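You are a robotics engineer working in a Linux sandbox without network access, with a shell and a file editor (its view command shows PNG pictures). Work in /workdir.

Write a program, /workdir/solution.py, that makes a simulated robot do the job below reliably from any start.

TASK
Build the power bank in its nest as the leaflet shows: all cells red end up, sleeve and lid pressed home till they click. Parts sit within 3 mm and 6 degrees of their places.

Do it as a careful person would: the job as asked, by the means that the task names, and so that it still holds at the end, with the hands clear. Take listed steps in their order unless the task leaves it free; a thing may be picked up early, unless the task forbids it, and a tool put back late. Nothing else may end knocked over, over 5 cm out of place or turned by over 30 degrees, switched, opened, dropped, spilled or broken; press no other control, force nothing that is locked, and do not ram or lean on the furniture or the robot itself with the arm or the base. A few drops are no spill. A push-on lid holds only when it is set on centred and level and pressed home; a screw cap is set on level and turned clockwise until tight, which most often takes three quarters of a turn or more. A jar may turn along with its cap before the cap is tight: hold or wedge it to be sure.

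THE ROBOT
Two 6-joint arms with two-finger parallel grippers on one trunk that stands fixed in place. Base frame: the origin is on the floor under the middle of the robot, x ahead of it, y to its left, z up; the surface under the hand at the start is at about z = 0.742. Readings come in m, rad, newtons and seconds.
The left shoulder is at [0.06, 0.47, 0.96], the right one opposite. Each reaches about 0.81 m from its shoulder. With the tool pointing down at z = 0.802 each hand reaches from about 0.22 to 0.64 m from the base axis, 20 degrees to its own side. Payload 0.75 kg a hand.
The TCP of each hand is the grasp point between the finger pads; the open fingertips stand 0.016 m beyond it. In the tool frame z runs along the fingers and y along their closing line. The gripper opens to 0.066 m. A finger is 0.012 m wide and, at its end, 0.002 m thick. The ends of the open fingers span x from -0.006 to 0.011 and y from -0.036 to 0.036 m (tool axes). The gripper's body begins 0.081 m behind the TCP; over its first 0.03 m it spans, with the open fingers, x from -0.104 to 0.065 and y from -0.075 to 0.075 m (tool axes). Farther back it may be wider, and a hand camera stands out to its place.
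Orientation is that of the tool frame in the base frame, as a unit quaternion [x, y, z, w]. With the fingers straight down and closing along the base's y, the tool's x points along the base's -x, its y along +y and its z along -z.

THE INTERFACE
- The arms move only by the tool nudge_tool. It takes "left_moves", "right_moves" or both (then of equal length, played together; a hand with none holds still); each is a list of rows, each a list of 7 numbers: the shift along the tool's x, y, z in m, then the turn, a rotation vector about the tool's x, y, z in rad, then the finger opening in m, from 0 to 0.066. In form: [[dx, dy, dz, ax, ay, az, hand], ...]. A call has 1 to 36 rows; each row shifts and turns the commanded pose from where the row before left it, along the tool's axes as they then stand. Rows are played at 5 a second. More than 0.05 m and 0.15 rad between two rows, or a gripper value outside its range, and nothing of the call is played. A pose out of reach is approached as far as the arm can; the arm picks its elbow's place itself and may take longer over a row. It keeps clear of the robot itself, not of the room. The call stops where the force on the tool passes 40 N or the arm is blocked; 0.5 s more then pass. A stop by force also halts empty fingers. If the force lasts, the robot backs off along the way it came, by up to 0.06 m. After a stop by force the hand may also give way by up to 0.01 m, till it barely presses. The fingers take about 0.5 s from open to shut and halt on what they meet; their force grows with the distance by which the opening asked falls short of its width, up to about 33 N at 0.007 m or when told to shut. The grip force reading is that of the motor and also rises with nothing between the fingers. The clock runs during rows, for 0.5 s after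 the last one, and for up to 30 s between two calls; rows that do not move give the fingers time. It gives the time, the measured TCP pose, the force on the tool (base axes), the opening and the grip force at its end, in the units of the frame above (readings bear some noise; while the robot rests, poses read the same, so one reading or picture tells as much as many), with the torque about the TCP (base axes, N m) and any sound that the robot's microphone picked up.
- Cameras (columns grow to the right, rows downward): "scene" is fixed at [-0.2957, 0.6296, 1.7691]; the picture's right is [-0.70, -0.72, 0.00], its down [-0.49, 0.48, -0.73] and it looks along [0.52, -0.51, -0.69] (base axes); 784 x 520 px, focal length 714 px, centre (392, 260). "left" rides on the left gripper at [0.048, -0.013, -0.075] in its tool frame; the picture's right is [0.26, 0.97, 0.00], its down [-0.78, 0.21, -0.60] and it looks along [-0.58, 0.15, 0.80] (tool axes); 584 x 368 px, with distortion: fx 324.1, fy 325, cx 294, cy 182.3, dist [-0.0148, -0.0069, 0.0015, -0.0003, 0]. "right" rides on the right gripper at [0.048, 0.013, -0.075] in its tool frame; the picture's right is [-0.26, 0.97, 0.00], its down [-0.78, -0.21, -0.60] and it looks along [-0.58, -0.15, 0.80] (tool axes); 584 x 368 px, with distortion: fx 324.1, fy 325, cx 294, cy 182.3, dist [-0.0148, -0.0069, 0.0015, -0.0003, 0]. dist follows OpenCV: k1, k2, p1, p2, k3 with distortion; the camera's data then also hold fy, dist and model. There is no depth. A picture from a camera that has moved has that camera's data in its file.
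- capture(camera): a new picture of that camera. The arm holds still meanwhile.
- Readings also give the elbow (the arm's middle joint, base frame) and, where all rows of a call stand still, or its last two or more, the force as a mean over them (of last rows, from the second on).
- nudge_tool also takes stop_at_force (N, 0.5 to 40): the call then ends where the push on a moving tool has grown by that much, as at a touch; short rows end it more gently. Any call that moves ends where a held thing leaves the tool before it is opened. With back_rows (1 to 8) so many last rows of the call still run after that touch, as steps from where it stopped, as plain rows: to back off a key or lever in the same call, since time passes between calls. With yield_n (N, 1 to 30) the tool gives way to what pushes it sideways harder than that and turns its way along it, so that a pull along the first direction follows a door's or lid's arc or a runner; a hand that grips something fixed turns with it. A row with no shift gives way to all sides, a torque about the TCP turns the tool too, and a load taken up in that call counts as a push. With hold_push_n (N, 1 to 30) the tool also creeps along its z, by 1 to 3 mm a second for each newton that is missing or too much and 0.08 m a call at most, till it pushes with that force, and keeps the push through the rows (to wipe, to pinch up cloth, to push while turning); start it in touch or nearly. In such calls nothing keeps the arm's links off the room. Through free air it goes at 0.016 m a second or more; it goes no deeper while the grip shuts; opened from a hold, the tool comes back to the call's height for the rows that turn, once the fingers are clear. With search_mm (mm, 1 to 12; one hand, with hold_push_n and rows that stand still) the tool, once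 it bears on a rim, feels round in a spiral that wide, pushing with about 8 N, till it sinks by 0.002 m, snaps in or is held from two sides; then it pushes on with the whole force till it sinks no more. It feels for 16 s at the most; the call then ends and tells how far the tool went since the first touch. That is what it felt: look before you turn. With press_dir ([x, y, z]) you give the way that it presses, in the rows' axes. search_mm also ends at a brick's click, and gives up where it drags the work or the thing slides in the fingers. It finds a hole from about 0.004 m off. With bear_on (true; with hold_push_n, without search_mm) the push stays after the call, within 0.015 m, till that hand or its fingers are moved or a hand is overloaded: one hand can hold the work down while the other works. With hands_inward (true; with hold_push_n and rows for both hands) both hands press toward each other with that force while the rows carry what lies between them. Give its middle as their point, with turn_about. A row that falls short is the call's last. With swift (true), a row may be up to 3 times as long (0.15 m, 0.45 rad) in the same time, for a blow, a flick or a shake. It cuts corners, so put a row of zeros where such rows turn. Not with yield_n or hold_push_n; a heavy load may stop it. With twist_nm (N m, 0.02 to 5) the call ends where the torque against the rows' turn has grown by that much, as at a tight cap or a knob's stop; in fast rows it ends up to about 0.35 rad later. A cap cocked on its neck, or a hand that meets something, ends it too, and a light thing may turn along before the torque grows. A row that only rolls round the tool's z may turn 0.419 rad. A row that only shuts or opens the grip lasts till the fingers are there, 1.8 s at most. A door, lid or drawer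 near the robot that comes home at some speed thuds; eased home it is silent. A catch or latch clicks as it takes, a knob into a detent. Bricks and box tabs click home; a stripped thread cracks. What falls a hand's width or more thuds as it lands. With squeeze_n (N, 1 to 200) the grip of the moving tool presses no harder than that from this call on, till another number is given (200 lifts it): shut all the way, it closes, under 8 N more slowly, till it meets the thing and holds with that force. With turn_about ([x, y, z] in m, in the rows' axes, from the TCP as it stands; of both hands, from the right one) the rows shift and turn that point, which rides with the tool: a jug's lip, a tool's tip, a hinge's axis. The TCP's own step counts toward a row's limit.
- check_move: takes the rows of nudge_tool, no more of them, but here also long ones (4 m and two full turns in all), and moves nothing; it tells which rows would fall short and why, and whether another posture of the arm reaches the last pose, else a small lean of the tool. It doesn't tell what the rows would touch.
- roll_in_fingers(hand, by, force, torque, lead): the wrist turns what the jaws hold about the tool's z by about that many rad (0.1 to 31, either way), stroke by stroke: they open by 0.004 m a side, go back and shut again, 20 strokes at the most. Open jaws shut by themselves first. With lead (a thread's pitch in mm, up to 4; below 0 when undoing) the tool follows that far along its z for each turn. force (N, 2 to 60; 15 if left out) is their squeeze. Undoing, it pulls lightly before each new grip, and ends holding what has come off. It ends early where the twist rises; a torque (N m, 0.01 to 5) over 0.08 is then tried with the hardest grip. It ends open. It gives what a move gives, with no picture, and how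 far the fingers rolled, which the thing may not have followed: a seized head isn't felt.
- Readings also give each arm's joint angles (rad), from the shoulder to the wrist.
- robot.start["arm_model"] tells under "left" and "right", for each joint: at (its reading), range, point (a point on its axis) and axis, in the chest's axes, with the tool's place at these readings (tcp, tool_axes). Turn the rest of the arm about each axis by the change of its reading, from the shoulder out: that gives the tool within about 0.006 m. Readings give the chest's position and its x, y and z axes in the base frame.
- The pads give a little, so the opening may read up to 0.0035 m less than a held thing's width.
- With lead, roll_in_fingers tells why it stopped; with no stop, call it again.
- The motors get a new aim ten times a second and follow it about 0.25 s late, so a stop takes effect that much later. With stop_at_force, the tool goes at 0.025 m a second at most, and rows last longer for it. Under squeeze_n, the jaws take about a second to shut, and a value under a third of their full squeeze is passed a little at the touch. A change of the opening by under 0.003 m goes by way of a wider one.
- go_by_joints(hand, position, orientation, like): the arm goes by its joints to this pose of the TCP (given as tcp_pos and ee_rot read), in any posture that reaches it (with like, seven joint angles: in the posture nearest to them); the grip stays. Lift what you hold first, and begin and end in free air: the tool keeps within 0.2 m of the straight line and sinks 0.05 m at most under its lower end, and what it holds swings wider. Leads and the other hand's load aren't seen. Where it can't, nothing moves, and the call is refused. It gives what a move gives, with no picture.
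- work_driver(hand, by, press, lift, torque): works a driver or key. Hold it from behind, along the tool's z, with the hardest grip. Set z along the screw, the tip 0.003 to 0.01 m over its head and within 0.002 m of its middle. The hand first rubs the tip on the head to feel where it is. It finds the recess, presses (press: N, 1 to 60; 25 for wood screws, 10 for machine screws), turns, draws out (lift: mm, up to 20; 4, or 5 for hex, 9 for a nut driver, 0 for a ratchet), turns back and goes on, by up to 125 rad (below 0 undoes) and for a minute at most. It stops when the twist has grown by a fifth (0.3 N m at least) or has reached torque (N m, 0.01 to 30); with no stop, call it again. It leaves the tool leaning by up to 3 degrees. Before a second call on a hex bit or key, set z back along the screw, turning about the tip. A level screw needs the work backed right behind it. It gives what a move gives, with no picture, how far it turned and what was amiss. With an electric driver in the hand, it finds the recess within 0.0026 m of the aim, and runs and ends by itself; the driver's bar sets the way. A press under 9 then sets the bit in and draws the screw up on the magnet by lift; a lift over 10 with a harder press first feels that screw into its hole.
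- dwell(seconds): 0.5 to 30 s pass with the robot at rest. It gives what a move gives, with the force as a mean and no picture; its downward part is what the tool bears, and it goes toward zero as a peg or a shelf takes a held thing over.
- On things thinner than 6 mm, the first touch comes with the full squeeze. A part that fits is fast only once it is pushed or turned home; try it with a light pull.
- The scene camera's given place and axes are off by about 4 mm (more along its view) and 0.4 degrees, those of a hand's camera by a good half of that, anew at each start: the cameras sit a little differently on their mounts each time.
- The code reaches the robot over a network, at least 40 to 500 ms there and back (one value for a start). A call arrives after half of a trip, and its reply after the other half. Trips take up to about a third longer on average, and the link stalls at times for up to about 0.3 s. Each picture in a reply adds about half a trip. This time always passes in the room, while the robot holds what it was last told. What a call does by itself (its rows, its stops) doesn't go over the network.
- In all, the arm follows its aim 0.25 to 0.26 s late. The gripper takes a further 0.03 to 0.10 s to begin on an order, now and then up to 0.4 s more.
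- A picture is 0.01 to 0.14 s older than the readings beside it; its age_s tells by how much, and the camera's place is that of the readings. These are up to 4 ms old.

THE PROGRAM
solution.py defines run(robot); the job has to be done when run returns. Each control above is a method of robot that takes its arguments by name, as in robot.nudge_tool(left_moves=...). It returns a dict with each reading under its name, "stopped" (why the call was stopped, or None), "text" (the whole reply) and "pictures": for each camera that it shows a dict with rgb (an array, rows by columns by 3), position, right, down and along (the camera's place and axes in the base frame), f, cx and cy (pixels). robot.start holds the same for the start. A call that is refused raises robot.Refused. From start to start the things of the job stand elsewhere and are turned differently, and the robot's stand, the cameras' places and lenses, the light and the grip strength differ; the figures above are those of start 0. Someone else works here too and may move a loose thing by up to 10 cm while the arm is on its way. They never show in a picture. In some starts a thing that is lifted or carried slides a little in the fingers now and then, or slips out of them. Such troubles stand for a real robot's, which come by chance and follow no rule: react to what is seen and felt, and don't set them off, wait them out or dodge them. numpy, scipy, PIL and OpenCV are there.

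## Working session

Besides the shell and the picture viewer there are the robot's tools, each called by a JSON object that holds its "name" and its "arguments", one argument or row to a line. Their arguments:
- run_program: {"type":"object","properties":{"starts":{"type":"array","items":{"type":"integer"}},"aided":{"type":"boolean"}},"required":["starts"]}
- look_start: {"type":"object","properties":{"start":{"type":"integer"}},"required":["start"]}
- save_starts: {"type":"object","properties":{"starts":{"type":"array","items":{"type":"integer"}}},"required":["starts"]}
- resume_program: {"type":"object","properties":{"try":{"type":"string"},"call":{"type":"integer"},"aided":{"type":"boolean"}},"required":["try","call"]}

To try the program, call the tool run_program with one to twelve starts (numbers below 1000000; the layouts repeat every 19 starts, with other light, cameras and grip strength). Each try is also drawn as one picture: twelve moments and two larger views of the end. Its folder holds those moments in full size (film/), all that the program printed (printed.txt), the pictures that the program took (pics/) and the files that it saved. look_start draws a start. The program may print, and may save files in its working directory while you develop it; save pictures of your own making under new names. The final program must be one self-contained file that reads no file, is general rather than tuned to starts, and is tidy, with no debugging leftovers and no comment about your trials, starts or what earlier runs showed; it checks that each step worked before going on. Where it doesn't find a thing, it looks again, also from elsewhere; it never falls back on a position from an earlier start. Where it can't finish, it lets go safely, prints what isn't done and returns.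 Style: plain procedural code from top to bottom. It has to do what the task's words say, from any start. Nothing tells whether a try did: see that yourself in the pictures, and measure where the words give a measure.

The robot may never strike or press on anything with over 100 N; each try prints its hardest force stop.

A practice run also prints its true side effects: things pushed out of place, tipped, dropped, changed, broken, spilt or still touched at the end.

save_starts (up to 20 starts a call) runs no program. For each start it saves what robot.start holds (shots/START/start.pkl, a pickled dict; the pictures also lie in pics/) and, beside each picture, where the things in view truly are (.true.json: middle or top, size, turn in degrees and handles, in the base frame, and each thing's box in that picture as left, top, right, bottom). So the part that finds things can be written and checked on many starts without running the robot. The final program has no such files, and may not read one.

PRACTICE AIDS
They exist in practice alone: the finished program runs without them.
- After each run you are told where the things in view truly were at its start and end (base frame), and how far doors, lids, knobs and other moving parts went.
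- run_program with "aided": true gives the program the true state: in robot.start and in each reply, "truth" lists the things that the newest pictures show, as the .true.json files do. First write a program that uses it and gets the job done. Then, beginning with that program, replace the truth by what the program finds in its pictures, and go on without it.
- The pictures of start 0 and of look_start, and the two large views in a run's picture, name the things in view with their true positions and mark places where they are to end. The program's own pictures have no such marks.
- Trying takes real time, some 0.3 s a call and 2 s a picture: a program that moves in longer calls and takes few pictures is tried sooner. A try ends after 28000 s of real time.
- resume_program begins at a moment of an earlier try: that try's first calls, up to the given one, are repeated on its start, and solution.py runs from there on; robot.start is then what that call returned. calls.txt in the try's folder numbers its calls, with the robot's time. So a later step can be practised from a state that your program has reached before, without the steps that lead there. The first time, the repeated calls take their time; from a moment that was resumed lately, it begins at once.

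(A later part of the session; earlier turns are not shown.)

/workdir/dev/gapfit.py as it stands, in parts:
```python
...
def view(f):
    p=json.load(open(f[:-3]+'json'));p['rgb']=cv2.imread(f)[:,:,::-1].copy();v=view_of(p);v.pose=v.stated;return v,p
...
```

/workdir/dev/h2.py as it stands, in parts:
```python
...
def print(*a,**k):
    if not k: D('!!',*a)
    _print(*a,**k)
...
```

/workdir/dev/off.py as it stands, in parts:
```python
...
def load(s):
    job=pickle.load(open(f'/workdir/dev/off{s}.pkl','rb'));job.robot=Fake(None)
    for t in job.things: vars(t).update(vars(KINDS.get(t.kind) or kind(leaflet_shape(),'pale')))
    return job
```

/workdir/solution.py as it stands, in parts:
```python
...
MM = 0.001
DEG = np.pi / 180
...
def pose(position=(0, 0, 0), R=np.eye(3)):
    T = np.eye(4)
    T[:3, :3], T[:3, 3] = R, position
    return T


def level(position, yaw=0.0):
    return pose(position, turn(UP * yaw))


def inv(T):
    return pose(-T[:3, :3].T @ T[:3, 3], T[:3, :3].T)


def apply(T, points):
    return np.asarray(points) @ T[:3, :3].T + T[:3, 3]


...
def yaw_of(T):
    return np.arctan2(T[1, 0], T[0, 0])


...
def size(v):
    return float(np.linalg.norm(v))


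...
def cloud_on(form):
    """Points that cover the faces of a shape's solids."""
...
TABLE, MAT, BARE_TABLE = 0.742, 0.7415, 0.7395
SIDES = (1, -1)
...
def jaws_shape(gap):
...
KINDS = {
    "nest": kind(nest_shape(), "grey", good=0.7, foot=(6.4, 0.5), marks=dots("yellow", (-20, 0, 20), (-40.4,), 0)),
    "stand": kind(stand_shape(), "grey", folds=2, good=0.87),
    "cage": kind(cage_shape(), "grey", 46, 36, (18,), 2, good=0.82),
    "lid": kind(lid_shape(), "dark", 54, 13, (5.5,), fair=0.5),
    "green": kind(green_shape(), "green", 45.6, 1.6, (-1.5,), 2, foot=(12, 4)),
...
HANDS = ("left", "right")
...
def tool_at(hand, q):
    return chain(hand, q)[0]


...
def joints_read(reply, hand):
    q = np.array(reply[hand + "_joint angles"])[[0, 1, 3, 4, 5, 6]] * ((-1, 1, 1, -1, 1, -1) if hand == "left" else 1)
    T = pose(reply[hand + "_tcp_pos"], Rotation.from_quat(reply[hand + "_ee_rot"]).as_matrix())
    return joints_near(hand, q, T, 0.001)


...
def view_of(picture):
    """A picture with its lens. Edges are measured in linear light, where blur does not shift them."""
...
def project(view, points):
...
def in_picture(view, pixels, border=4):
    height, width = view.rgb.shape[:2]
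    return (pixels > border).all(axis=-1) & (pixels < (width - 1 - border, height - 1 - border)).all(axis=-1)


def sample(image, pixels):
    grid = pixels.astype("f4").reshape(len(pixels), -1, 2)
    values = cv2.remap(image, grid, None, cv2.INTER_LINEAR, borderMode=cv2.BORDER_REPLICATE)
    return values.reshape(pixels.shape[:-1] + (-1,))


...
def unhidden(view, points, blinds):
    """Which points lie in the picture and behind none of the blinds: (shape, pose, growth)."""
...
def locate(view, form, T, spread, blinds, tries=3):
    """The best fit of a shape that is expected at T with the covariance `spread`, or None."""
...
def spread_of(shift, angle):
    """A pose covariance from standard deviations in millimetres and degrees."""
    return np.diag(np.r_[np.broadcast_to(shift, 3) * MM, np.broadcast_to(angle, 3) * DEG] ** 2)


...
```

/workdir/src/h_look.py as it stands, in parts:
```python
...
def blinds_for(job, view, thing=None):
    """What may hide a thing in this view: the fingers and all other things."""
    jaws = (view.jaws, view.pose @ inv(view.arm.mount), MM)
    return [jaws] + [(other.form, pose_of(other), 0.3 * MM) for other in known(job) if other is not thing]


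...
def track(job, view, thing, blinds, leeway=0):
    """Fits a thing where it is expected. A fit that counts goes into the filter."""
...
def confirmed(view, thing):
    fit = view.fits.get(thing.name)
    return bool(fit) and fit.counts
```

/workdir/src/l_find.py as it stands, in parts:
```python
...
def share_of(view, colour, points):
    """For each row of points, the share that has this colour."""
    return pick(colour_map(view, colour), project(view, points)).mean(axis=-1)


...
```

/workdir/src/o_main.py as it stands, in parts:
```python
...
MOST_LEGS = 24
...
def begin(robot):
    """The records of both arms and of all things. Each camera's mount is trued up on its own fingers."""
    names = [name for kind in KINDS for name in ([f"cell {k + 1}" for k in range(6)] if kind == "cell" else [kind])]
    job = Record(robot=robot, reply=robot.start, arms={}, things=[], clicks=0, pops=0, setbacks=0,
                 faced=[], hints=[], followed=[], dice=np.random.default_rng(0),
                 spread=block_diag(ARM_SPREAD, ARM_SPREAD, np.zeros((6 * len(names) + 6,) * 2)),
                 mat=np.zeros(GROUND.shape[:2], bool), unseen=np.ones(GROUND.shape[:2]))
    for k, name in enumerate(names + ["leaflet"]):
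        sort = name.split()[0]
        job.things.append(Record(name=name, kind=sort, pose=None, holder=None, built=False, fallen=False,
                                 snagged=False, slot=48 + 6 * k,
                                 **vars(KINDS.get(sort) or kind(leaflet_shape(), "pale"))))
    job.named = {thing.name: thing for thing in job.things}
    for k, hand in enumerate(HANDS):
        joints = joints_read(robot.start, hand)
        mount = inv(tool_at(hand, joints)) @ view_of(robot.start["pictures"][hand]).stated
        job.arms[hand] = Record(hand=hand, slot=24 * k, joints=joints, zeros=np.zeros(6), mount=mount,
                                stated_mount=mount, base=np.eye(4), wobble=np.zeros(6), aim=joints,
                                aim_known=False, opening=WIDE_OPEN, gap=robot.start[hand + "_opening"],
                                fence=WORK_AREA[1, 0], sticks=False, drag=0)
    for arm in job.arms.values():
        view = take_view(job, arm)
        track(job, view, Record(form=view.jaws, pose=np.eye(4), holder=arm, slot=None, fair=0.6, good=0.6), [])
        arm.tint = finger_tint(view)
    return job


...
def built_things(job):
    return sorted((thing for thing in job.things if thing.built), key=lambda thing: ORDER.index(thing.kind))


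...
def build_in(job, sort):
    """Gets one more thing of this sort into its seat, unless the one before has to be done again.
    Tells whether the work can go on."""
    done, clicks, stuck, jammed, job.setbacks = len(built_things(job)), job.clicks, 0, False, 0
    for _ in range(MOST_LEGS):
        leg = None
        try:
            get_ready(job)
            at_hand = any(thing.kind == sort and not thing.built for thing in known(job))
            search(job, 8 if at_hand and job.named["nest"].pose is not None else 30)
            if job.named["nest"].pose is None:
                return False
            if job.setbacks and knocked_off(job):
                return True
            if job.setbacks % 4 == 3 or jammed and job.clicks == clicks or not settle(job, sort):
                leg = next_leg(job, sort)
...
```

```bash
cd /workdir && sed -n 288,305p solution.py; grep -n "marks" solution.py; sed -n 1378,1425p solution.py; sed -n '/^def rough_poses/,/^def /p' solution.py; sed -n '/^def discover/,/^def mistaken/p' solution.py; sed -n '/^def ways_up/,/^def /p' solution.py;  sed -n '/^def first_fit/,/^def /p' solution.py; sed -n '/^def believe/,/^def [a-ac-z]/p' solution.py; sed -n '/^def look(/,/^def /p' solution.py; sed -n '/^def survey/,/^def /p' solution.py; sed -n '/^def view_of/,/^def /p' solution.py; cat dev/mk.sh; ls src
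```

```text
def nest_shape():
    """The nest's origin is the middle of its plate's top; the yellow stripe lies toward -y."""
    pieces = block(0, 0, 110, 92, 5, -6.5, -0.9, BRIGHTER) + rim(0, -40.35, 60.6, 8.3, 0, 0)
    for k in SIDES:
        pieces += solid(k * 66, 0, 22, 23.5, 0, -6.5, -3.7) + solid(k * 68, 0, 9, 9, 4.5, -3.7, -1)
        pieces += line((k * 77, -11, -3.7), (k * 77, 11, -3.7), (-k, 0, 0), BRIGHTER)
        for m in SIDES:
            pieces += line((k * 57, m * 11.75, -3.7), (k * 76, m * 11.75, -3.7), (0, -m, 0), BRIGHTER)
            pieces += block(k * 41.8, m * 23.65, 4.75, 18.8, 0, 0, 3.2, BRIGHTER, 0.5)
            pieces += block(k * 30.7, m * 30.55, 14.7, 4.75, 0, 0, 3.2, BRIGHTER, 0.5)
    return shape(pieces)


def cap_shape():
    return shape(block(0, 0, 76, 54, 3.5, 0, 7) + rim(0, 0, 76, 54, 3.5, 0, EITHER, 0.5)
                 + rim(0, 0, 72.3, 50.2, 2.2, 13) + rim(0, 0, 69.4, 47.5, 0, 13, DARKER)
423:def kind(form, colour, width=0, height=0, tips=(), folds=1, fair=0.6, good=0.75, foot=(-0.5, 1), marks=()):
427:    doubt of that, and `marks` are points of a telling colour."""
429:                  tips=np.array(tips) * MM, folds=folds, fair=fair, good=good, foot=np.array(foot) * MM, marks=marks)
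438:    "nest": kind(nest_shape(), "grey", good=0.7, foot=(6.4, 0.5), marks=dots("yellow", (-20, 0, 20), (-40.4,), 0)),
448:                 marks=dots("red", (-4.2, 4.2), (-4.2, 4.2), 64.5)),
1476:    for colour, points in thing.marks if stance[2, 2] > 0.5 else ():
2114:def landmarks(job, place):
2141:    around, clicks = landmarks(job, place), job.clicks
2454:        view = look(job, arm, [*landmarks(job, place), thing])
WORK_AREA = np.array([(0.16, -0.66), (0.8, 0.58)])
LYING = resting(KINDS["cell"].form, about_y(np.pi / 2))
UNSEEN = 0.4
GRAZING = 0.3
COLOURS = {  # lowest and highest hue, saturation and value; black's value is told in that of the fingers
    "red": ((-20, 0.12, 0.2), (17, 1, 9)),
    "orange": ((12, 0.3, 0.45), (44, 1, 9)),
    "yellow": ((36, 0.25, 0.35), (66, 1, 9)),
    "green": ((120, 0.15, 0.08), (172, 1, 9)),
    "teal": ((168, 0.4, 0.04), (203, 1, 9)),
    "mat": ((198, 0.3, 0.12), (220, 0.85, 9)),
    "blue": ((214, 0.2, 0.3), (245, 1, 9)),
    "ground": ((-30, 0.25, 0.12), (330, 1, 9)),
    "dark": ((-30, 0, 0), (330, 0.28, 0.65)),
    "black": ((-30, 0, 0), (330, 0.25, 2.3)),
    "grey": ((-30, 0, 0.1), (330, 0.28, 9)),
    "pale": ((-30, 0, 0.4), (330, 0.28, 9)),
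}


def ground(pitch):
    xs, ys = (np.arange(low, high, pitch) for low, high in WORK_AREA.T)
    return np.array(np.meshgrid(xs, ys, TABLE, indexing="ij"))[..., 0].transpose(1, 2, 0)


PITCH = 10 * MM
GROUND = ground(PITCH)


def within_bounds(job, points, aside=0.6):
    """Whether points lie between the table's edge, which runs just before the mat, and the wall, and not
    at the next workplace."""
    x, y, edge = points[..., 0], points[..., 1], GROUND[np.argmax(job.mat.sum(axis=1) > 15), 0, 0] - 0.03
    return (x > edge) & (x < job.arms["left"].fence - 0.02) & (np.abs(y - job.named["leaflet"].pose[1, 3]) < aside)


def finger_tint(view):
    """The camera's colour cast, read off the black fingers."""
    pixels = project(view, apply(tool_pose(view.arm), cloud_on(view.jaws)))
    colours = sample(view.rgb, pixels[None, in_picture(view, pixels)])[0] + 1.0
    return np.median(colours / colours.mean(axis=1, keepdims=True), axis=0).astype("f4")


def colour_map(view, colour):
    """1 where the picture has this colour, 0 where it has not, and UNSEEN on the fingers and the border."""
    if colour not in view.colours:
        hsv = cv2.cvtColor(cv2.GaussianBlur(view.rgb, (0, 0), 0.6) / (255 * view.arm.tint), cv2.COLOR_RGB2HSV)
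        hsv[..., 0] = (hsv[..., 0] + 30) % 360 - 30
def rough_poses(job, view, thing, stance, blinds, count):
    """Where things of this kind may stand in the picture, the likeliest first."""
    pitch = max(4 * MM, thing.form["radius"] / 10)
    turns = 2 * np.pi / (thing.folds if abs(stance[2, 2]) > 0.99 else 1 if thing.fallen else 2)
    steps = np.array([pitch, pitch, min(turns, max(pitch / thing.form["radius"] * 2, 10 * DEG))])
    middles = ground(pitch).reshape(-1, 3) * (1, 1, 0) + apply(stance, thing.form["middle"])
    near = pick(cv2.dilate(colour_map(view, colour_of(thing)), np.ones((7, 7))), project(view, middles)) > 0.5
    if thing.fallen:
        near &= within_bounds(job, middles)
    elif thing.kind == "stand" and job.named["leaflet"].pose is not None:
        near &= within_bounds(job, middles, 0.45)
    middles = middles[near & in_range(view, thing, middles)]
    middles = middles[unhidden(view, middles, blinds)]
    yaws = np.arange(0, turns - 0.01, steps[2])
    spots = some_of(np.c_[np.repeat(middles[:, :2], len(yaws), axis=0), np.tile(yaws, len(middles))], 30000)
    for slack, keep in ((4, 60), (3, 30), (2, count)):
        scores = colour_score(view, thing, stance, spots)
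        order = np.argsort(-scores)[:min(np.sum(scores > 0.45), 6000)]
        spots, scores = spots[order], scores[order] * outline_score(view, thing, stance, spots[order], slack)
        best = best_apart(spots, scores, (2.5 * pitch, 2.5 * pitch, 0.5), keep)
        found, steps = [(scores[k], level((*spots[k, :2], 0), spots[k, 2]) @ stance) for k in best], steps / 2
        spots = spots_round(spots[best], steps)
    return found


def end_over_end(thing, T):
def discover(job, view):
    """Looks in a picture for all things whose place is not known. Where two would fit, the better fit wins."""
    while True:
        missing = {thing.kind: thing for thing in job.things if thing.pose is None and thing.kind in KINDS}
        found = [proposal for thing in missing.values() for proposal in proposals(job, view, thing)]
        if not found:
            return
        fit, T, thing = max(found, key=lambda proposal: proposal[0].support)
        believe(job, thing, T, at_rest(thing, T, 60, 30))
        absorb(job, view, thing, fit)
        thing.sightings, thing.ends_seen = [], int(not has_like_ends(thing))
        note_sighting(job, view, thing)


def note_sighting(job, view, thing):
    """Where a thing's ends are alike, each picture that tells them apart votes on which way round it is."""
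    thing.sightings.append(unit(middle_of(thing) - view.pose[:3, 3]))
    thing.misses = 0
    thing.ends_seen += {True: 1, False: -1, None: 0}[right_way_up(job, view, thing)]
    if thing.ends_seen < 0:
        turn_ends(job, thing)
    if thing.fallen:
        keep_above_mat(job, thing)


def turn_ends(job, thing):
    believe(job, thing, end_over_end(thing, thing.pose), free_axes(thing, thing.pose, 3, 4, 4))
    thing.ends_seen = 1


def find_leaflet(views):
    """The leaflet stands where, in all pictures, its margins look pale and unlike what shows just beyond them."""
    def margins(gap):
        along, heights = np.linspace(-190, 190, 14), np.linspace(15, 245, 9)
        x, z = np.array([(x, gap) for x in along] + [(k * (211 - gap), z) for k in SIDES for z in heights]).T
        return np.c_[x, 0.572 * z - 96, z + 4.5] * MM + BARE_TABLE * UP

    def agreement(view, spots, gap):
        inside, outside = (project(view, laid_out(spots, margins(k * gap))) for k in SIDES)
        step = np.linalg.norm(sample(view.rgb, inside).astype("f4") - sample(view.rgb, outside), axis=-1)
        seen = pick(colour_map(view, "pale"), outside) != np.float32(UNSEEN)
        return (seen * (pick(colour_map(view, "pale"), inside) == 1) * np.minimum(step / 40, 1)).sum(axis=1)

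    for view in views:
        view.pose = tool_pose(view.arm, view.joints) @ view.arm.mount
    steps = np.array([16 * MM, 16 * MM, 6 * DEG])
    spots = np.array([(x, y, yaw) for x, y, _ in ground(steps[0]).reshape(-1, 3) if x > 0.4
                      for yaw in np.arange(-132 * DEG, -47 * DEG, steps[2])])
    for gap in (12, 8, 5, 3):
        scores = sum(agreement(view, spots, gap) for view in views)
        best, steps = spots[best_apart(spots, scores, 1.5 * steps, 30)], steps / 2
        spots = spots_round(best, steps)
    return level((*best[0, :2], BARE_TABLE), best[0, 2])


# ----------------------------------------------------------------------------
# Searching: where to point a camera, and what to conclude from what it shows.
# ----------------------------------------------------------------------------

FIRST_VIEWS = (  # the point looked at, heading and slant in degrees, and distance; for the left arm
    ((0.42, 0.10), -15, 33, 0.40), ((0.28, 0.08), -20, 18, 0.35), ((0.30, 0.34), 0, 15, 0.35),
    ((0.43, 0.34), 0, 28, 0.37), ((0.59, 0.32), 0, 42, 0.42), ((0.60, 0.10), -10, 48, 0.55))


def loose_things(job):
    return [thing for thing in known(job) if thing.width and not thing.holder and not thing.built]


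def is_sure(thing):
    """A thing is surely there once it has been seen from two directions."""
    return thing.ends_seen > 0 and (np.array(thing.sightings) @ thing.sightings[0]).min() < np.cos(10 * DEG)


def lose(job, thing):
    """Forgets where a thing is; the search for it will begin there."""
    near = np.exp(-(np.linalg.norm((GROUND - middle_of(thing))[..., :2], axis=2) / 0.12) ** 2)
    job.unseen = np.maximum(job.unseen * (0.25 if thing.fallen or is_sure(thing) else 1), 0.1 + near)
    job.mat &= near < 0.88
    thing.pose = thing.holder = None
    job.hints, job.followed = [], []


def unsettle(job, thing):
    """Has a thing looked for afresh from the side before anything relies on its place."""
    doubt(job, thing, free_axes(thing, thing.pose, (4, 4, 2), 3, 5))
    thing.sightings, thing.misses = thing.sightings[-1:], 0


def mistaken(job, view, thing, fit):
def ways_up(thing, T):
    """T, and for a fallen thing also T turned over in each way that keeps its outline."""
    if not thing.fallen or thing.kind == "cell":
        return [T]
    middle = pose(UP * thing.height / 2)
    poses = [T @ middle @ pose(R=turn(np.pi * axis)) @ inv(middle) for axis in np.eye(3)[:3 if thing.folds == 1 else 1]]
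    return [T] + [raised(P, lowest_of([(thing.form, T)]) - lowest_of([(thing.form, P)])) for P in poses]


def free_seats(job, sort):
def first_fit(job, view, thing, T, blinds):
    """Fits a thing near a rough pose, whose distance is less sure than its direction."""
    thing.pose = T
    rows = errors_in_view(job, view.arm, thing)[:, :48]
    ray = unit(middle_of(thing) - view.pose[:3, 3])
    across = (np.eye(3) - np.outer(ray, ray)) @ carried_to(T[:3, 3], middle_of(thing))[:3]
    thing.pose = None
    spread = rows @ job.spread[:48, :48] @ rows.T + at_rest(thing, T, 60, 6) + spread_of(0.1, 0.1)
    spread = np.linalg.inv(np.linalg.inv(spread) + across.T @ across / (2 * MM + thing.form["radius"] / 30) ** 2)
    return locate(view, thing.form, T, spread, blinds)


def overlaps(job, thing, T):
def believe(job, thing, T, spread, holder=None):
    """Starts a thing's estimate anew."""
    own = slice(thing.slot, thing.slot + 6)
    thing.pose, thing.holder = T, holder
    job.spread[own, :] = job.spread[:, own] = 0
    job.spread[own, own] = spread


def believe_on(job, thing, base, offset, spread):
    """Starts a thing's estimate at an offset from another thing, whose errors it then shares."""
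    believe(job, thing, base.pose @ offset, spread)
    own, other = slice(thing.slot, thing.slot + 6), slice(base.slot, base.slot + 6)
    X = carried_to(base.pose[:3, 3], thing.pose[:3, 3])
    job.spread[own, :] += X @ job.spread[other, :]
    job.spread[:, own] += job.spread[:, other] @ X.T


def doubt(job, thing, spread):
def look(job, arm, things):
    view = take_view(job, arm)
    for thing in things:
        if thing.pose is not None:
            view.fits[thing.name] = track(job, view, thing, blinds_for(job, view, thing))
    return view


def confirmed(view, thing):
def survey(job):
    """A first look from high above the near edge of the table, where nothing tall can be in the way."""
    views = []
    for arm, side in zip(job.arms.values(), SIDES):
        for (x, y), heading, slant, distance in FIRST_VIEWS:
            camera = camera_toward(np.array([x, side * y, TABLE]), side * heading * DEG, slant * DEG, distance)
            with contextlib.suppress(Trouble):
                travel(job, arm, camera @ inv(arm.mount))
            views.append(take_stock(job, arm))
            views[-1].evidence, views[-1].colours = {}, {}
    leaflet, T = job.named["leaflet"], find_leaflet(views)
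    for thing in known(job):
        if hidden(leaflet.form, T, views[-1].pose[:3, 3], middle_of(thing)[None], -10 * MM) and not is_sure(thing):
            lose(job, thing)
    for arm in job.arms.values():
        arm.fence = T[0, 3] + 75 * MM
    if job.named["nest"].pose is None:
        believe(job, leaflet, T, spread_of(0, 0))
    else:
        believe_on(job, leaflet, job.named["nest"], inv(job.named["nest"].pose) @ T, spread_of(0, 0))


# ----------------------------------------------------------------------------
# Handling: picking up, lowering into a place, letting go.
# ----------------------------------------------------------------------------

SQUEEZE = 32
LIGHT_PUSH = 4 * MM
PUSHES = (1, 1.5, 2, 3.5, 5, 6, 7, 8, 9, 10, 11, 12.5, 14, 15.5, 17)
FEEL_ROUND = np.array([(0, 0, 0), (0, 0, 0), (1, 0, 0), (-1, 0, 0), (0, 1, 0), (0, -1, 0)]) * 1.2 * MM


def lower(job, arm, miss_of, until, entry=-np.inf, within=0.9 * MM):
def view_of(picture):
    """A picture with its lens. Edges are measured in linear light, where blur does not shift them."""
    light = (((np.arange(256) + 0.5) / 256) ** GAMMA).astype("f4")[picture["rgb"]]
    axes = np.array([picture["right"], picture["down"], picture["along"]]).T
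    grey = picture["rgb"].astype("f4").mean(axis=2)
    grain = np.median(np.abs(cv2.Laplacian(cv2.GaussianBlur(grey, (0, 0), 0.6), cv2.CV_32F)))
    return Record(rgb=picture["rgb"], light=cv2.GaussianBlur(light, (0, 0), 0.6), faint=0.8 + 0.5 * grain,
                  stated=pose(picture["position"], Rotation.from_matrix(axes).as_matrix()),
                  focal=np.array([picture["f"], picture.get("fy", picture["f"])]),
                  centre=np.array([picture["cx"], picture["cy"]]) - 0.5,
                  dist=np.array(picture.get("dist", np.zeros(5)), float), evidence={}, colours={})


def project(view, points):
#!/bin/bash
cd /workdir
python - "$@" <<'P'
import glob,sys,ast
s='\n\n\n'.join(open(f).read().strip('\n') for f in sorted(glob.glob('src/*.py'))+sys.argv[1:])+'\n'
ast.parse(s);open('solution.py','w').write(s)
P
a_geom.py
b_shape.py
c_parts.py
d_kin.py
e_vision.py
f_belief.py
g_motion.py
h_look.py
i_room.py
j_plan.py
l_find.py
m_search.py
n_handle.py
o_main.py
```

```bash
cd /workdir && nproc; for d in runs/096_* runs/093_* runs/095_start185 runs/088_* runs/087_*; do echo $d $(stat -c '%w' $d | cut -c12-19) $(stat -c '%y' $d/film.png | cut -c12-19) $(wc -l < $d/calls.txt) $(ls -l --time-style=+%T $d/pics | awk 'NR>1{print $6}' | sort | sed -n '1p;$p' | tr '\n' ' '); done; grep -n "\.seat\b" solution.py; sed -n '/^def share_of/,/^def /p' solution.py; sed -n '/^def red_end_seen/,/^def /p' solution.py; sed -n '/^def right_way_up/,/^def /p' solution.py; sed -n '/^def landmarks/,/^def /p' solution.py; sed -n '/^def confirmed/,/^def /p' solution.py; sed -n '/^def unhidden/,/^def /p' solution.py;  sed -n '/^def track/,/^def /p' solution.py; sed -n 1425,1436p solution.py; grep -ln "def look(" src/*; ls dev | grep -i "rep\|play"
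```

```text
2
runs/096_start192 18:10:37 00:00:00 753 00:00:00 00:00:00
runs/096_start193 18:10:49 00:00:00 1139 00:00:00 00:00:00
runs/096_start194 18:10:37 00:00:00 764 00:00:00 00:00:00
runs/096_start195 18:11:08 00:00:00 721 00:00:00 00:00:00
runs/096_start196 18:10:37 00:00:00 745 00:00:00 00:00:00
runs/096_start197 18:11:08 00:00:00 845 00:00:00 00:00:00
runs/096_start198 18:10:50 00:00:00 783 00:00:00 00:00:00
runs/096_start199 18:10:37 00:00:00 861 00:00:00 00:00:00
runs/096_start200 18:10:52 00:00:00 755 00:00:00 00:00:00
runs/096_start201 18:10:52 00:00:00 728 00:00:00 00:00:00
runs/093_start171 16:59:26 00:00:00 1142 00:00:00 00:00:00
runs/095_start185 18:05:42 00:00:00 168 00:00:00 00:00:00
runs/088_start168 15:39:15 00:00:00 859 00:00:00 00:00:00
runs/088_start169 15:38:55 00:00:00 854 00:00:00 00:00:00
runs/088_start170 15:39:13 00:00:00 809 00:00:00 00:00:00
runs/088_start181 15:38:56 00:00:00 852 00:00:00 00:00:00
runs/088_start182 15:38:58 00:00:00 800 00:00:00 00:00:00
runs/088_start183 15:38:59 00:00:00 715 00:00:00 00:00:00
runs/087_start162 15:37:35 00:00:00 186 00:00:00 00:00:00
2267:    leg, clicks = plan(job, sleeve, [sleeve.seat], [], known(job), np.eye(4)), job.clicks
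2274:        let_go(job, leg.arm, sleeve, sleeve.seat)
2464:            thing.built, thing.seat = True, place
2492:    thing.built, thing.seat = job.clicks > clicks, leg.place
2528:        if abs(yaw_of(inv(pose_at(board.seat)) @ board.pose)) < 1.5 * DEG:
2530:        believe_on(job, board, board.seat.base, board.seat.offset, spread_of(0.3, 0.3))
2531:        leg = plan(job, board, [board.seat], [], known(job), np.eye(4))
2539:            believe_on(job, button, board, button.seat.offset, free_axes(button, button.pose, 1, 2, 2))
2541:            inspect(job, leg.arm, button, button.seat)
def share_of(view, colour, points):
    """For each row of points, the share that has this colour."""
    return pick(colour_map(view, colour), project(view, points)).mean(axis=-1)


def in_range(view, thing, points):
def red_end_seen(view, T, blinds):
    """Whether the top of a cell at T is its red end; None if the picture shows neither end well."""
    for is_top, end in ((True, T), (False, end_over_end(KINDS["cell"], T))):
        points = apply(end, ring(0, 0, 12, 64.5)[0][1][:, :3])
        facing = unit(view.pose[:3, 3] - points.mean(axis=0)) @ end[:3, 2]
        points = points[unhidden(view, points, blinds)]
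        if facing > 0.38 and len(points) >= 6:
            red, green = (share_of(view, colour, points) for colour in ("red", "green"))
            return is_top if red > 0.3 else not is_top if green > 0.8 and red == 0 else None
    return None


def print_upright(view, T, blinds):
def right_way_up(job, view, thing):
    """What the picture tells of whether a thing's ends are the way round that they are taken to be."""
    tell = red_end_seen if thing.kind == "cell" else print_upright
    return tell(view, thing.pose, blinds_for(job, view, thing)) if has_like_ends(thing) else None


def has_like_ends(thing):
def landmarks(job, place):
    nest = job.named["nest"]
    return [nest] + [place.base] * (place.base is not nest) if place.base else []


def miss_of_place(thing, place):
def confirmed(view, thing):
    fit = view.fits.get(thing.name)
    return bool(fit) and fit.counts


# ----------------------------------------------------------------------------
# Room: how near the hand comes to things, and paths that keep clear of them.
# ----------------------------------------------------------------------------

CRUISE = TABLE + 120 * MM


def cloud_of(things):
def unhidden(view, points, blinds):
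    """Which points lie in the picture and behind none of the blinds: (shape, pose, growth)."""
    eye = view.pose[:3, 3]
    seen = in_picture(view, project(view, points))
    nearer = points + 1.5 * MM * unit(eye - points)
    for form, T, grow in blinds:
        middle = apply(T, form["middle"]) - eye
        rays = nearer - eye
        along = np.clip(rays @ middle / (rays * rays).sum(axis=1), 0, 1)
        near = seen & (np.linalg.norm(rays * along[:, None] - middle, axis=1) < form["radius"] + grow)
        if near.any():
            seen[near] = ~hidden(form, T, eye, nearer[near], grow)
    return seen


def visible_edges(view, form, T, blinds):
def track(job, view, thing, blinds, leeway=0):
    """Fits a thing where it is expected. A fit that counts goes into the filter."""
    rows = errors_in_view(job, view.arm, thing)
    spread = 2 * rows @ job.spread @ rows.T + spread_of(0.3, 0.2)
    fit = locate(view, thing.form, pose_of(thing), spread, blinds)
    if fit:
        vague = np.trace(spread[:3, :3]) > (12 * MM) ** 2
        support, shown = (thing.good, 0.6) if vague else (thing.fair, 0.15)
        fit.counts = fit.support + leeway > support and fit.shown > shown
        if fit.counts:
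            absorb(job, view, thing, fit)
    return fit


def look(job, arm, things):
        hsv[..., 0] = (hsv[..., 0] + 30) % 360 - 30
        fingers = np.zeros(hsv.shape[:2], "u1")
        for corners in view.jaws["solids"]:
            pixels = project(view, apply(view.pose @ inv(view.arm.mount), corners[corners[:, 2] > -60 * MM]))
            cv2.fillConvexPoly(fingers, cv2.convexHull(pixels.astype("i4")), 1)
        if colour == "black":
            hsv[..., 2] /= np.median(hsv[fingers > 0, 2])
        shares = np.where(fingers, UNSEEN, cv2.inRange(hsv, *np.array(COLOURS[colour], float)) / 255).astype("f4")
        shares[(0, -1), :] = shares[:, (0, -1)] = UNSEEN
        view.colours[colour] = shares
    return view.colours[colour]

src/h_look.py
```

```bash
cd /workdir && python - <<'EOF'
import re
def sub(f,a,b):
    s=open(f).read(); assert s.count(a)==1,(f,a,s.count(a)); open(f,'w').write(s.replace(a,b))
sub('src/h_look.py','''            view.fits[thing.name] = track(job, view, thing, blinds_for(job, view, thing))
    return view
''','''            view.fits[thing.name] = track(job, view, thing, blinds_for(job, view, thing))
    if confirmed(view, job.named["nest"]):
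        note_stripe(job, view)
    return view
''')
sub('src/l_find.py','''def turn_ends(job, thing):
''','''def note_stripe(job, view):
    """The nest's outline is the same both ways round; each picture votes on the side that its stripe is on."""
    nest = job.named["nest"]
    (colour, marks), blinds = nest.marks[0], blinds_for(job, view, nest)
    for side in SIDES:
        points = apply(nest.pose, marks * (1, side, 1))
        votes = unhidden(view, points, blinds) & (share_of(view, colour, points[:, None]) > 0.5)
        job.stripe -= side * votes.sum() * nest.pose[:3, 1]


def go_by_stripe(job):
    """If the nest was taken the wrong way round, puts that right, also for the two-sided parts in it."""
    nest = job.named["nest"]
    if nest.pose is not None and job.stripe @ nest.pose[:3, 1] > 0:
        for thing in [nest, *built_things(job)]:
            thing.pose = thing.pose @ level((0, 0, 0), np.pi)


def turn_ends(job, thing):
''')
sub('src/o_main.py','''faced=[], hints=[], followed=[], dice=''','''faced=[], hints=[], followed=[], stripe=np.zeros(3), dice=''')
sub('src/o_main.py','''job.clicks, 0, False, 0
    for _ in range(MOST_LEGS):
''','''job.clicks, 0, False, 0
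    if sort == "red":
        go_by_stripe(job)
    for _ in range(MOST_LEGS):
''')
EOF
dev/mk.sh; awk 'length>120' solution.py; diff bak/final_4.py solution.py | grep -c '^[<>]'; sed -n '/^def take_view/,/^def /p' solution.py; sed -n '/^def blinds_for/,/^def /p' solution.py; sed -n '/^def pick(/,/^def /p' solution.py; sed -n '/^def absorb/,/^def /p' solution.py;  sed -n '/^def level/,/^def /p' solution.py; sed -n '/^def carried_to/,/^def /p' solution.py; ls shots | head -30 | tr '\n' ' '
```

```text
24
def take_view(job, arm):
    view = view_of(job.robot.capture(camera=arm.hand)["pictures"][arm.hand])
    set_joints(job, arm, joints_near(arm.hand, arm.joints, view.stated @ inv(arm.stated_mount), 1e-4))
    view.arm, view.joints, view.pose, view.fits = arm, arm.joints, tool_pose(arm) @ arm.mount, {}
    view.jaws = jaws_shape(round(arm.gap / MM))
    return view


def track(job, view, thing, blinds, leeway=0):
def blinds_for(job, view, thing=None):
    """What may hide a thing in this view: the fingers and all other things."""
    jaws = (view.jaws, view.pose @ inv(view.arm.mount), MM)
    return [jaws] + [(other.form, pose_of(other), 0.3 * MM) for other in known(job) if other is not thing]


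def take_view(job, arm):
def pick(image, pixels, *layer):
    """The values of the nearest pixels."""
    u, v = (np.clip(pixels[..., k] + 0.5, 0, image.shape[-1 - k] - 1).astype(int) for k in (0, 1))
    return image[(*layer, v, u)]


def unhidden(view, points, blinds):
def absorb(job, view, thing, fit):
    """Takes a fit into the filter. A second pass and some added doubt make up for large corrections."""
    seen = inv(view.pose) @ fit.pose
    rows = errors_in_view(job, view.arm, thing)
    gain = job.spread @ rows.T @ np.linalg.inv(np.eye(6) + fit.knowledge @ rows @ job.spread @ rows.T)
    total = np.zeros(len(job.spread))
    for _ in range(2):
        miss = step_between(pose_of(thing), view.pose @ seen) + rows @ total
        errors = gain @ (fit.knowledge @ miss + fit.gradient) - total
        correct(job, errors)
        total += errors
        view.pose = tool_pose(view.arm) @ view.arm.mount
    job.spread -= gain @ fit.knowledge @ rows @ job.spread
    job.spread = (job.spread + job.spread.T) / 2 + np.diag((0.04 * total) ** 2)


# ----------------------------------------------------------------------------
# Motion. The command (`aim`) is kept as motor angles. Friction and weight make
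# each joint trail it by an amount that depends on the way the joint last moved.
# ----------------------------------------------------------------------------

STIFFNESS = np.array([220, 220, 300, 60, 100, 10])  # of the joints, in N m per rad


class Trouble(Exception):
    """A step did not work out and has to be looked at and tried again."""


def wrist_reach(arm, joints):
def level(position, yaw=0.0):
    return pose(position, turn(UP * yaw))


def inv(T):
def carried_to(origin, point):
    """Turns a step about `origin` into the same step about `point`."""
    X = np.eye(6)
    X[:3, 3:] = np.cross(np.eye(3), point - origin).T
    return X


def tool_pose(arm, joints=None):
0 1 10 11 12 13 14 15 16 17 171 172 18 2 3 4 5 6 7 8 9 
```

```bash
cd /workdir && cat > /tmp/vt.py <<'EOF'
import sys, json, glob, os, cv2, numpy as np
sys.path.insert(0,'/workdir')
from solution import *
nest = {192:(.45,-.05),193:(.501,-.049),194:(.45,0),195:(.4,-.05),196:(.45,0),197:(.45,0),198:(.45,0),199:(.5,0),200:(.5,-.1),201:(.45,0)}
def pic(f):
    j=json.load(open(f[:-4]+'.json')); j['rgb']=cv2.imread(f)[...,::-1].copy(); return j
for s in map(int,sys.argv[1:]):
    x,y=nest[s]
    fs=[f for f in sorted(glob.glob(f'runs/096_start{s}/pics/*.png'), key=lambda f:int(os.path.basename(f).split('_')[0])) if 'scene' not in f]
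    arms={}
    for h in HANDS:
        a=arms[h]=Record(hand=h,mount=None)
    N=Record(name='nest',kind='nest',pose=None,holder=None,built=False,**vars(KINDS['nest']))
    cap=Record(name='cap',kind='cap',pose=None,holder=None,built=False,**vars(KINDS['cap']))
    import pickle
    st=pickle.load(open('shots/0/start.pkl','rb'))
    for h in HANDS:
        arms[h].mount=inv(tool_at(h,joints_read(st,h)))@view_of(st['pictures'][h]).stated
    job=Record(things=[N],named={'nest':N},stripe=np.zeros(3)); out=[]; tried=0
    for f in fs[:int(len(fs)*.6)]:
        h='left' if 'left' in f else 'right'
        v=view_of(pic(f)); v.arm=arms[h]; v.pose=v.stated; v.jaws=jaws_shape(66)
        if not hasattr(v.arm,'tint'):
            px=project(v,apply(v.pose@inv(v.arm.mount),cloud_on(v.jaws))); c=sample(v.rgb,px[None,in_picture(v,px)])[0]+1.0
            v.arm.tint=np.median(c/c.mean(axis=1,keepdims=True),axis=0).astype('f4')
        T=level((x,y,TABLE+6.4*MM),np.pi/2)   # deliberately the wrong way round
        if not in_picture(v,project(v,T[None,:3,3]))[0] or size(T[:3,3]-v.pose[:3,3])>.45: continue
        tried+=1
        if tried>45: break
        N.pose=T
        fit=locate(v,N.form,T,spread_of(12,3),blinds_for(job,v,N))
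        if fit and fit.support>.6 and fit.shown>.4:
            N.pose=fit.pose; b=job.stripe.copy(); note_stripe(job,v); out.append(int(round(-(job.stripe-b)[0])))
    N.pose=T; go_by_stripe(job); a=round(yaw_of(N.pose)/DEG); go_by_stripe(job)
    print(s,out,job.stripe.round(1),'yaw',a,round(yaw_of(N.pose)/DEG),flush=True)
EOF
(timeout 50 python /tmp/vt.py 193 192 194 195 196 &) ; timeout 50 python /tmp/vt.py 197 198 199 200 201; sleep 3
```

```text
197 [0, 0, 0, 0, 2, 1, 0, 0, 1, 2, 2, 3, 1, 3, 3, 3, 3, 3] [-27.    0.2  -0.2] yaw -90 -90
193 [2, 2, 3, 0, 1, 3, 3, 3, 3, 3, 3] [-26.   -0.2  -0.5] yaw -90 -90
192 [3, 3, 3, 3, 1, 3, 3, 2, 2, 2, 3, 2, 3] [-33.   -0.5   0.1] yaw -90 -90
198 [3, 3, 3, 3, 3, 3, 3, 3, 3] [-26.8   2.6   1.5] yaw -90 -90
194 [3, 3, 3, 3, 3, 3, 0, 0, 3, 3, 3, 3, 3, 3] [-36.   -0.    1.2] yaw -90 -90
199 [2, 2, 3, 2, 3, 3, 0, 3] [-18.    0.   -0.4] yaw -90 -90
200 [3, 3, 3, 0, 3, 3, 3, 3, 3] [-24.    0.    0.1] yaw -90 -90
195 [0, 3, 0, 3, 3, 3, 3, 3, 3, 3, 2, 2, 3, 3, 3, 3, 3, 3, 3, 2, 2, 1] [-53.9   0.9   0.1] yaw -90 -90
201 [3, 3, 3, 3, 3, 1, 3, 3, 3, 3, 3, 0, 2, 0, 1] [-33.9   1.6   0.3] yaw -90 -90
196 [0, 3, 0, 3, 3, 3, 3, 3, 0, 3, 3, 3, 1, 2] [-30.   -0.7  -0.2] yaw -90 -90
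```

```bash
cd /workdir && python -c "import solution" && cp solution.py bak/final_5.py && diff bak/final_4.py solution.py
```

```text
1043a1044,1045
>     if confirmed(view, job.named["nest"]):
>         note_stripe(job, view)
1734a1737,1754
> def note_stripe(job, view):
>     """The nest's outline is the same both ways round; each picture votes on the side that its stripe is on."""
>     nest = job.named["nest"]
>     (colour, marks), blinds = nest.marks[0], blinds_for(job, view, nest)
>     for side in SIDES:
>         points = apply(nest.pose, marks * (1, side, 1))
>         votes = unhidden(view, points, blinds) & (share_of(view, colour, points[:, None]) > 0.5)
>         job.stripe -= side * votes.sum() * nest.pose[:3, 1]
> 
> 
> def go_by_stripe(job):
>     """If the nest was taken the wrong way round, puts that right, also for the two-sided parts in it."""
>     nest = job.named["nest"]
>     if nest.pose is not None and job.stripe @ nest.pose[:3, 1] > 0:
>         for thing in [nest, *built_things(job)]:
>             thing.pose = thing.pose @ level((0, 0, 0), np.pi)
> 
> 
2291c2311
<                  faced=[], hints=[], followed=[], dice=np.random.default_rng(0),
---
>                  faced=[], hints=[], followed=[], stripe=np.zeros(3), dice=np.random.default_rng(0),
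2649a2670,2671
>     if sort == "red":
>         go_by_stripe(job)
```

{"name": "run_program", "arguments": {
  "starts": [193]
}}

```text
start 193: the program ran to its end; ended at 3968 s after 2531 calls; force stops 1, the hardest at 40 N; side effects: none; picture: runs/097_start193/film.png
truly, at the start (base frame, m): bottom cap middle [0.389, 0.126, 0.749], turned -121.0 degrees; green contact board middle [0.514, -0.225, 0.756], turned -94.0 degrees; cell cage middle [0.385, 0.392, 0.782], turned -170.0 degrees; cell middle [0.603, 0.346, 0.749], turned -93.0 degrees; cell middle [0.447, 0.31, 0.774], turned -27.0 degrees; cell middle [0.611, 0.234, 0.749], turned 93.0 degrees; cell middle [0.519, 0.161, 0.779], turned 30.0 degrees; cell middle [0.543, 0.017, 0.756], turned -103.0 degrees; cell middle [0.503, -0.039, 0.781], turned 166.0 degrees; blue contact board middle [0.508, -0.325, 0.759], turned -94.0 degrees; red control board middle [0.502, -0.425, 0.76], turned -94.0 degrees; power button middle [0.435, -0.264, 0.748], turned -80.0 degrees; sleeve middle [0.38, -0.367, 0.781], turned -52.0 degrees; port lid middle [0.375, -0.034, 0.749], turned -89.0 degrees; board rest middle [0.508, -0.325, 0.748], turned -94.0 degrees; leaflet middle [0.668, -0.026, 0.873], turned -91.0 degrees
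truly, at the end (base frame, m): bottom cap middle [0.5, -0.05, 0.755], turned -90.0 degrees; cell cage middle [0.501, -0.049, 0.797], turned 90.0 degrees; cell middle [0.49, -0.027, 0.791], turned 175.0 degrees; cell middle [0.513, -0.028, 0.791], turned -11.0 degrees; cell middle [0.49, -0.049, 0.791], turned -10.0 degrees; cell middle [0.49, -0.071, 0.791], turned -34.0 degrees; blue contact board middle [0.501, -0.049, 0.827], turned 89.0 degrees; red control board middle [0.537, -0.152, 0.746], turned -81.0 degrees; power button middle [0.491, -0.048, 0.832], turned 19.0 degrees; sleeve middle [0.5, -0.05, 0.795], turned -90.0 degrees; port lid middle [0.501, -0.049, 0.838], turned -91.0 degrees; board rest middle [0.508, -0.325, 0.748], turned -94.0 degrees; charger middle [0.343, -0.725, 0.753], turned -90.0 degrees; boxed phone middle [0.22, -0.725, 0.75], turned -88.0 degrees; cable box middle [0.44, -0.725, 0.749], turned -92.0 degrees; cell stand middle [0.519, 0.181, 0.753], turned -90.0 degrees
Setback: there is no free path.
Setback: the left arm did not get there (stopped in row 1 (left hand): the force on the tool passed its limit at 40 N (the readings are from after the stop); the commanded pose is now the measured one).
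Setback: the cage does not sit in its place.
Setback: the cell does not sit in its place.
Setback: the cell does not go into its place.
Setback: the cell does not go into its place.
Setback: the cell does not go into its place.
Setback: the cell does not go into its place.
Setback: the cell does not go into its place.
Setback: the cell does not go into its place.
Setback: the cell does not go into its place.
Setback: the cell does not go into its place.
Setback: the cell does not go into its place.
Setback: the cell does not stand where it was put.
Setback: the right arm did not get there (stopped in row 17 (right hand): the held thing left the tool; the commanded pose is now the measured one).
The power bank is built; sleeve and lid have clicked.
```

```bash
cd /workdir && cp bak/final_4.py solution.py && cmp solution.py runs/096_start192/solution.py && echo restored
```

```text
restored
```

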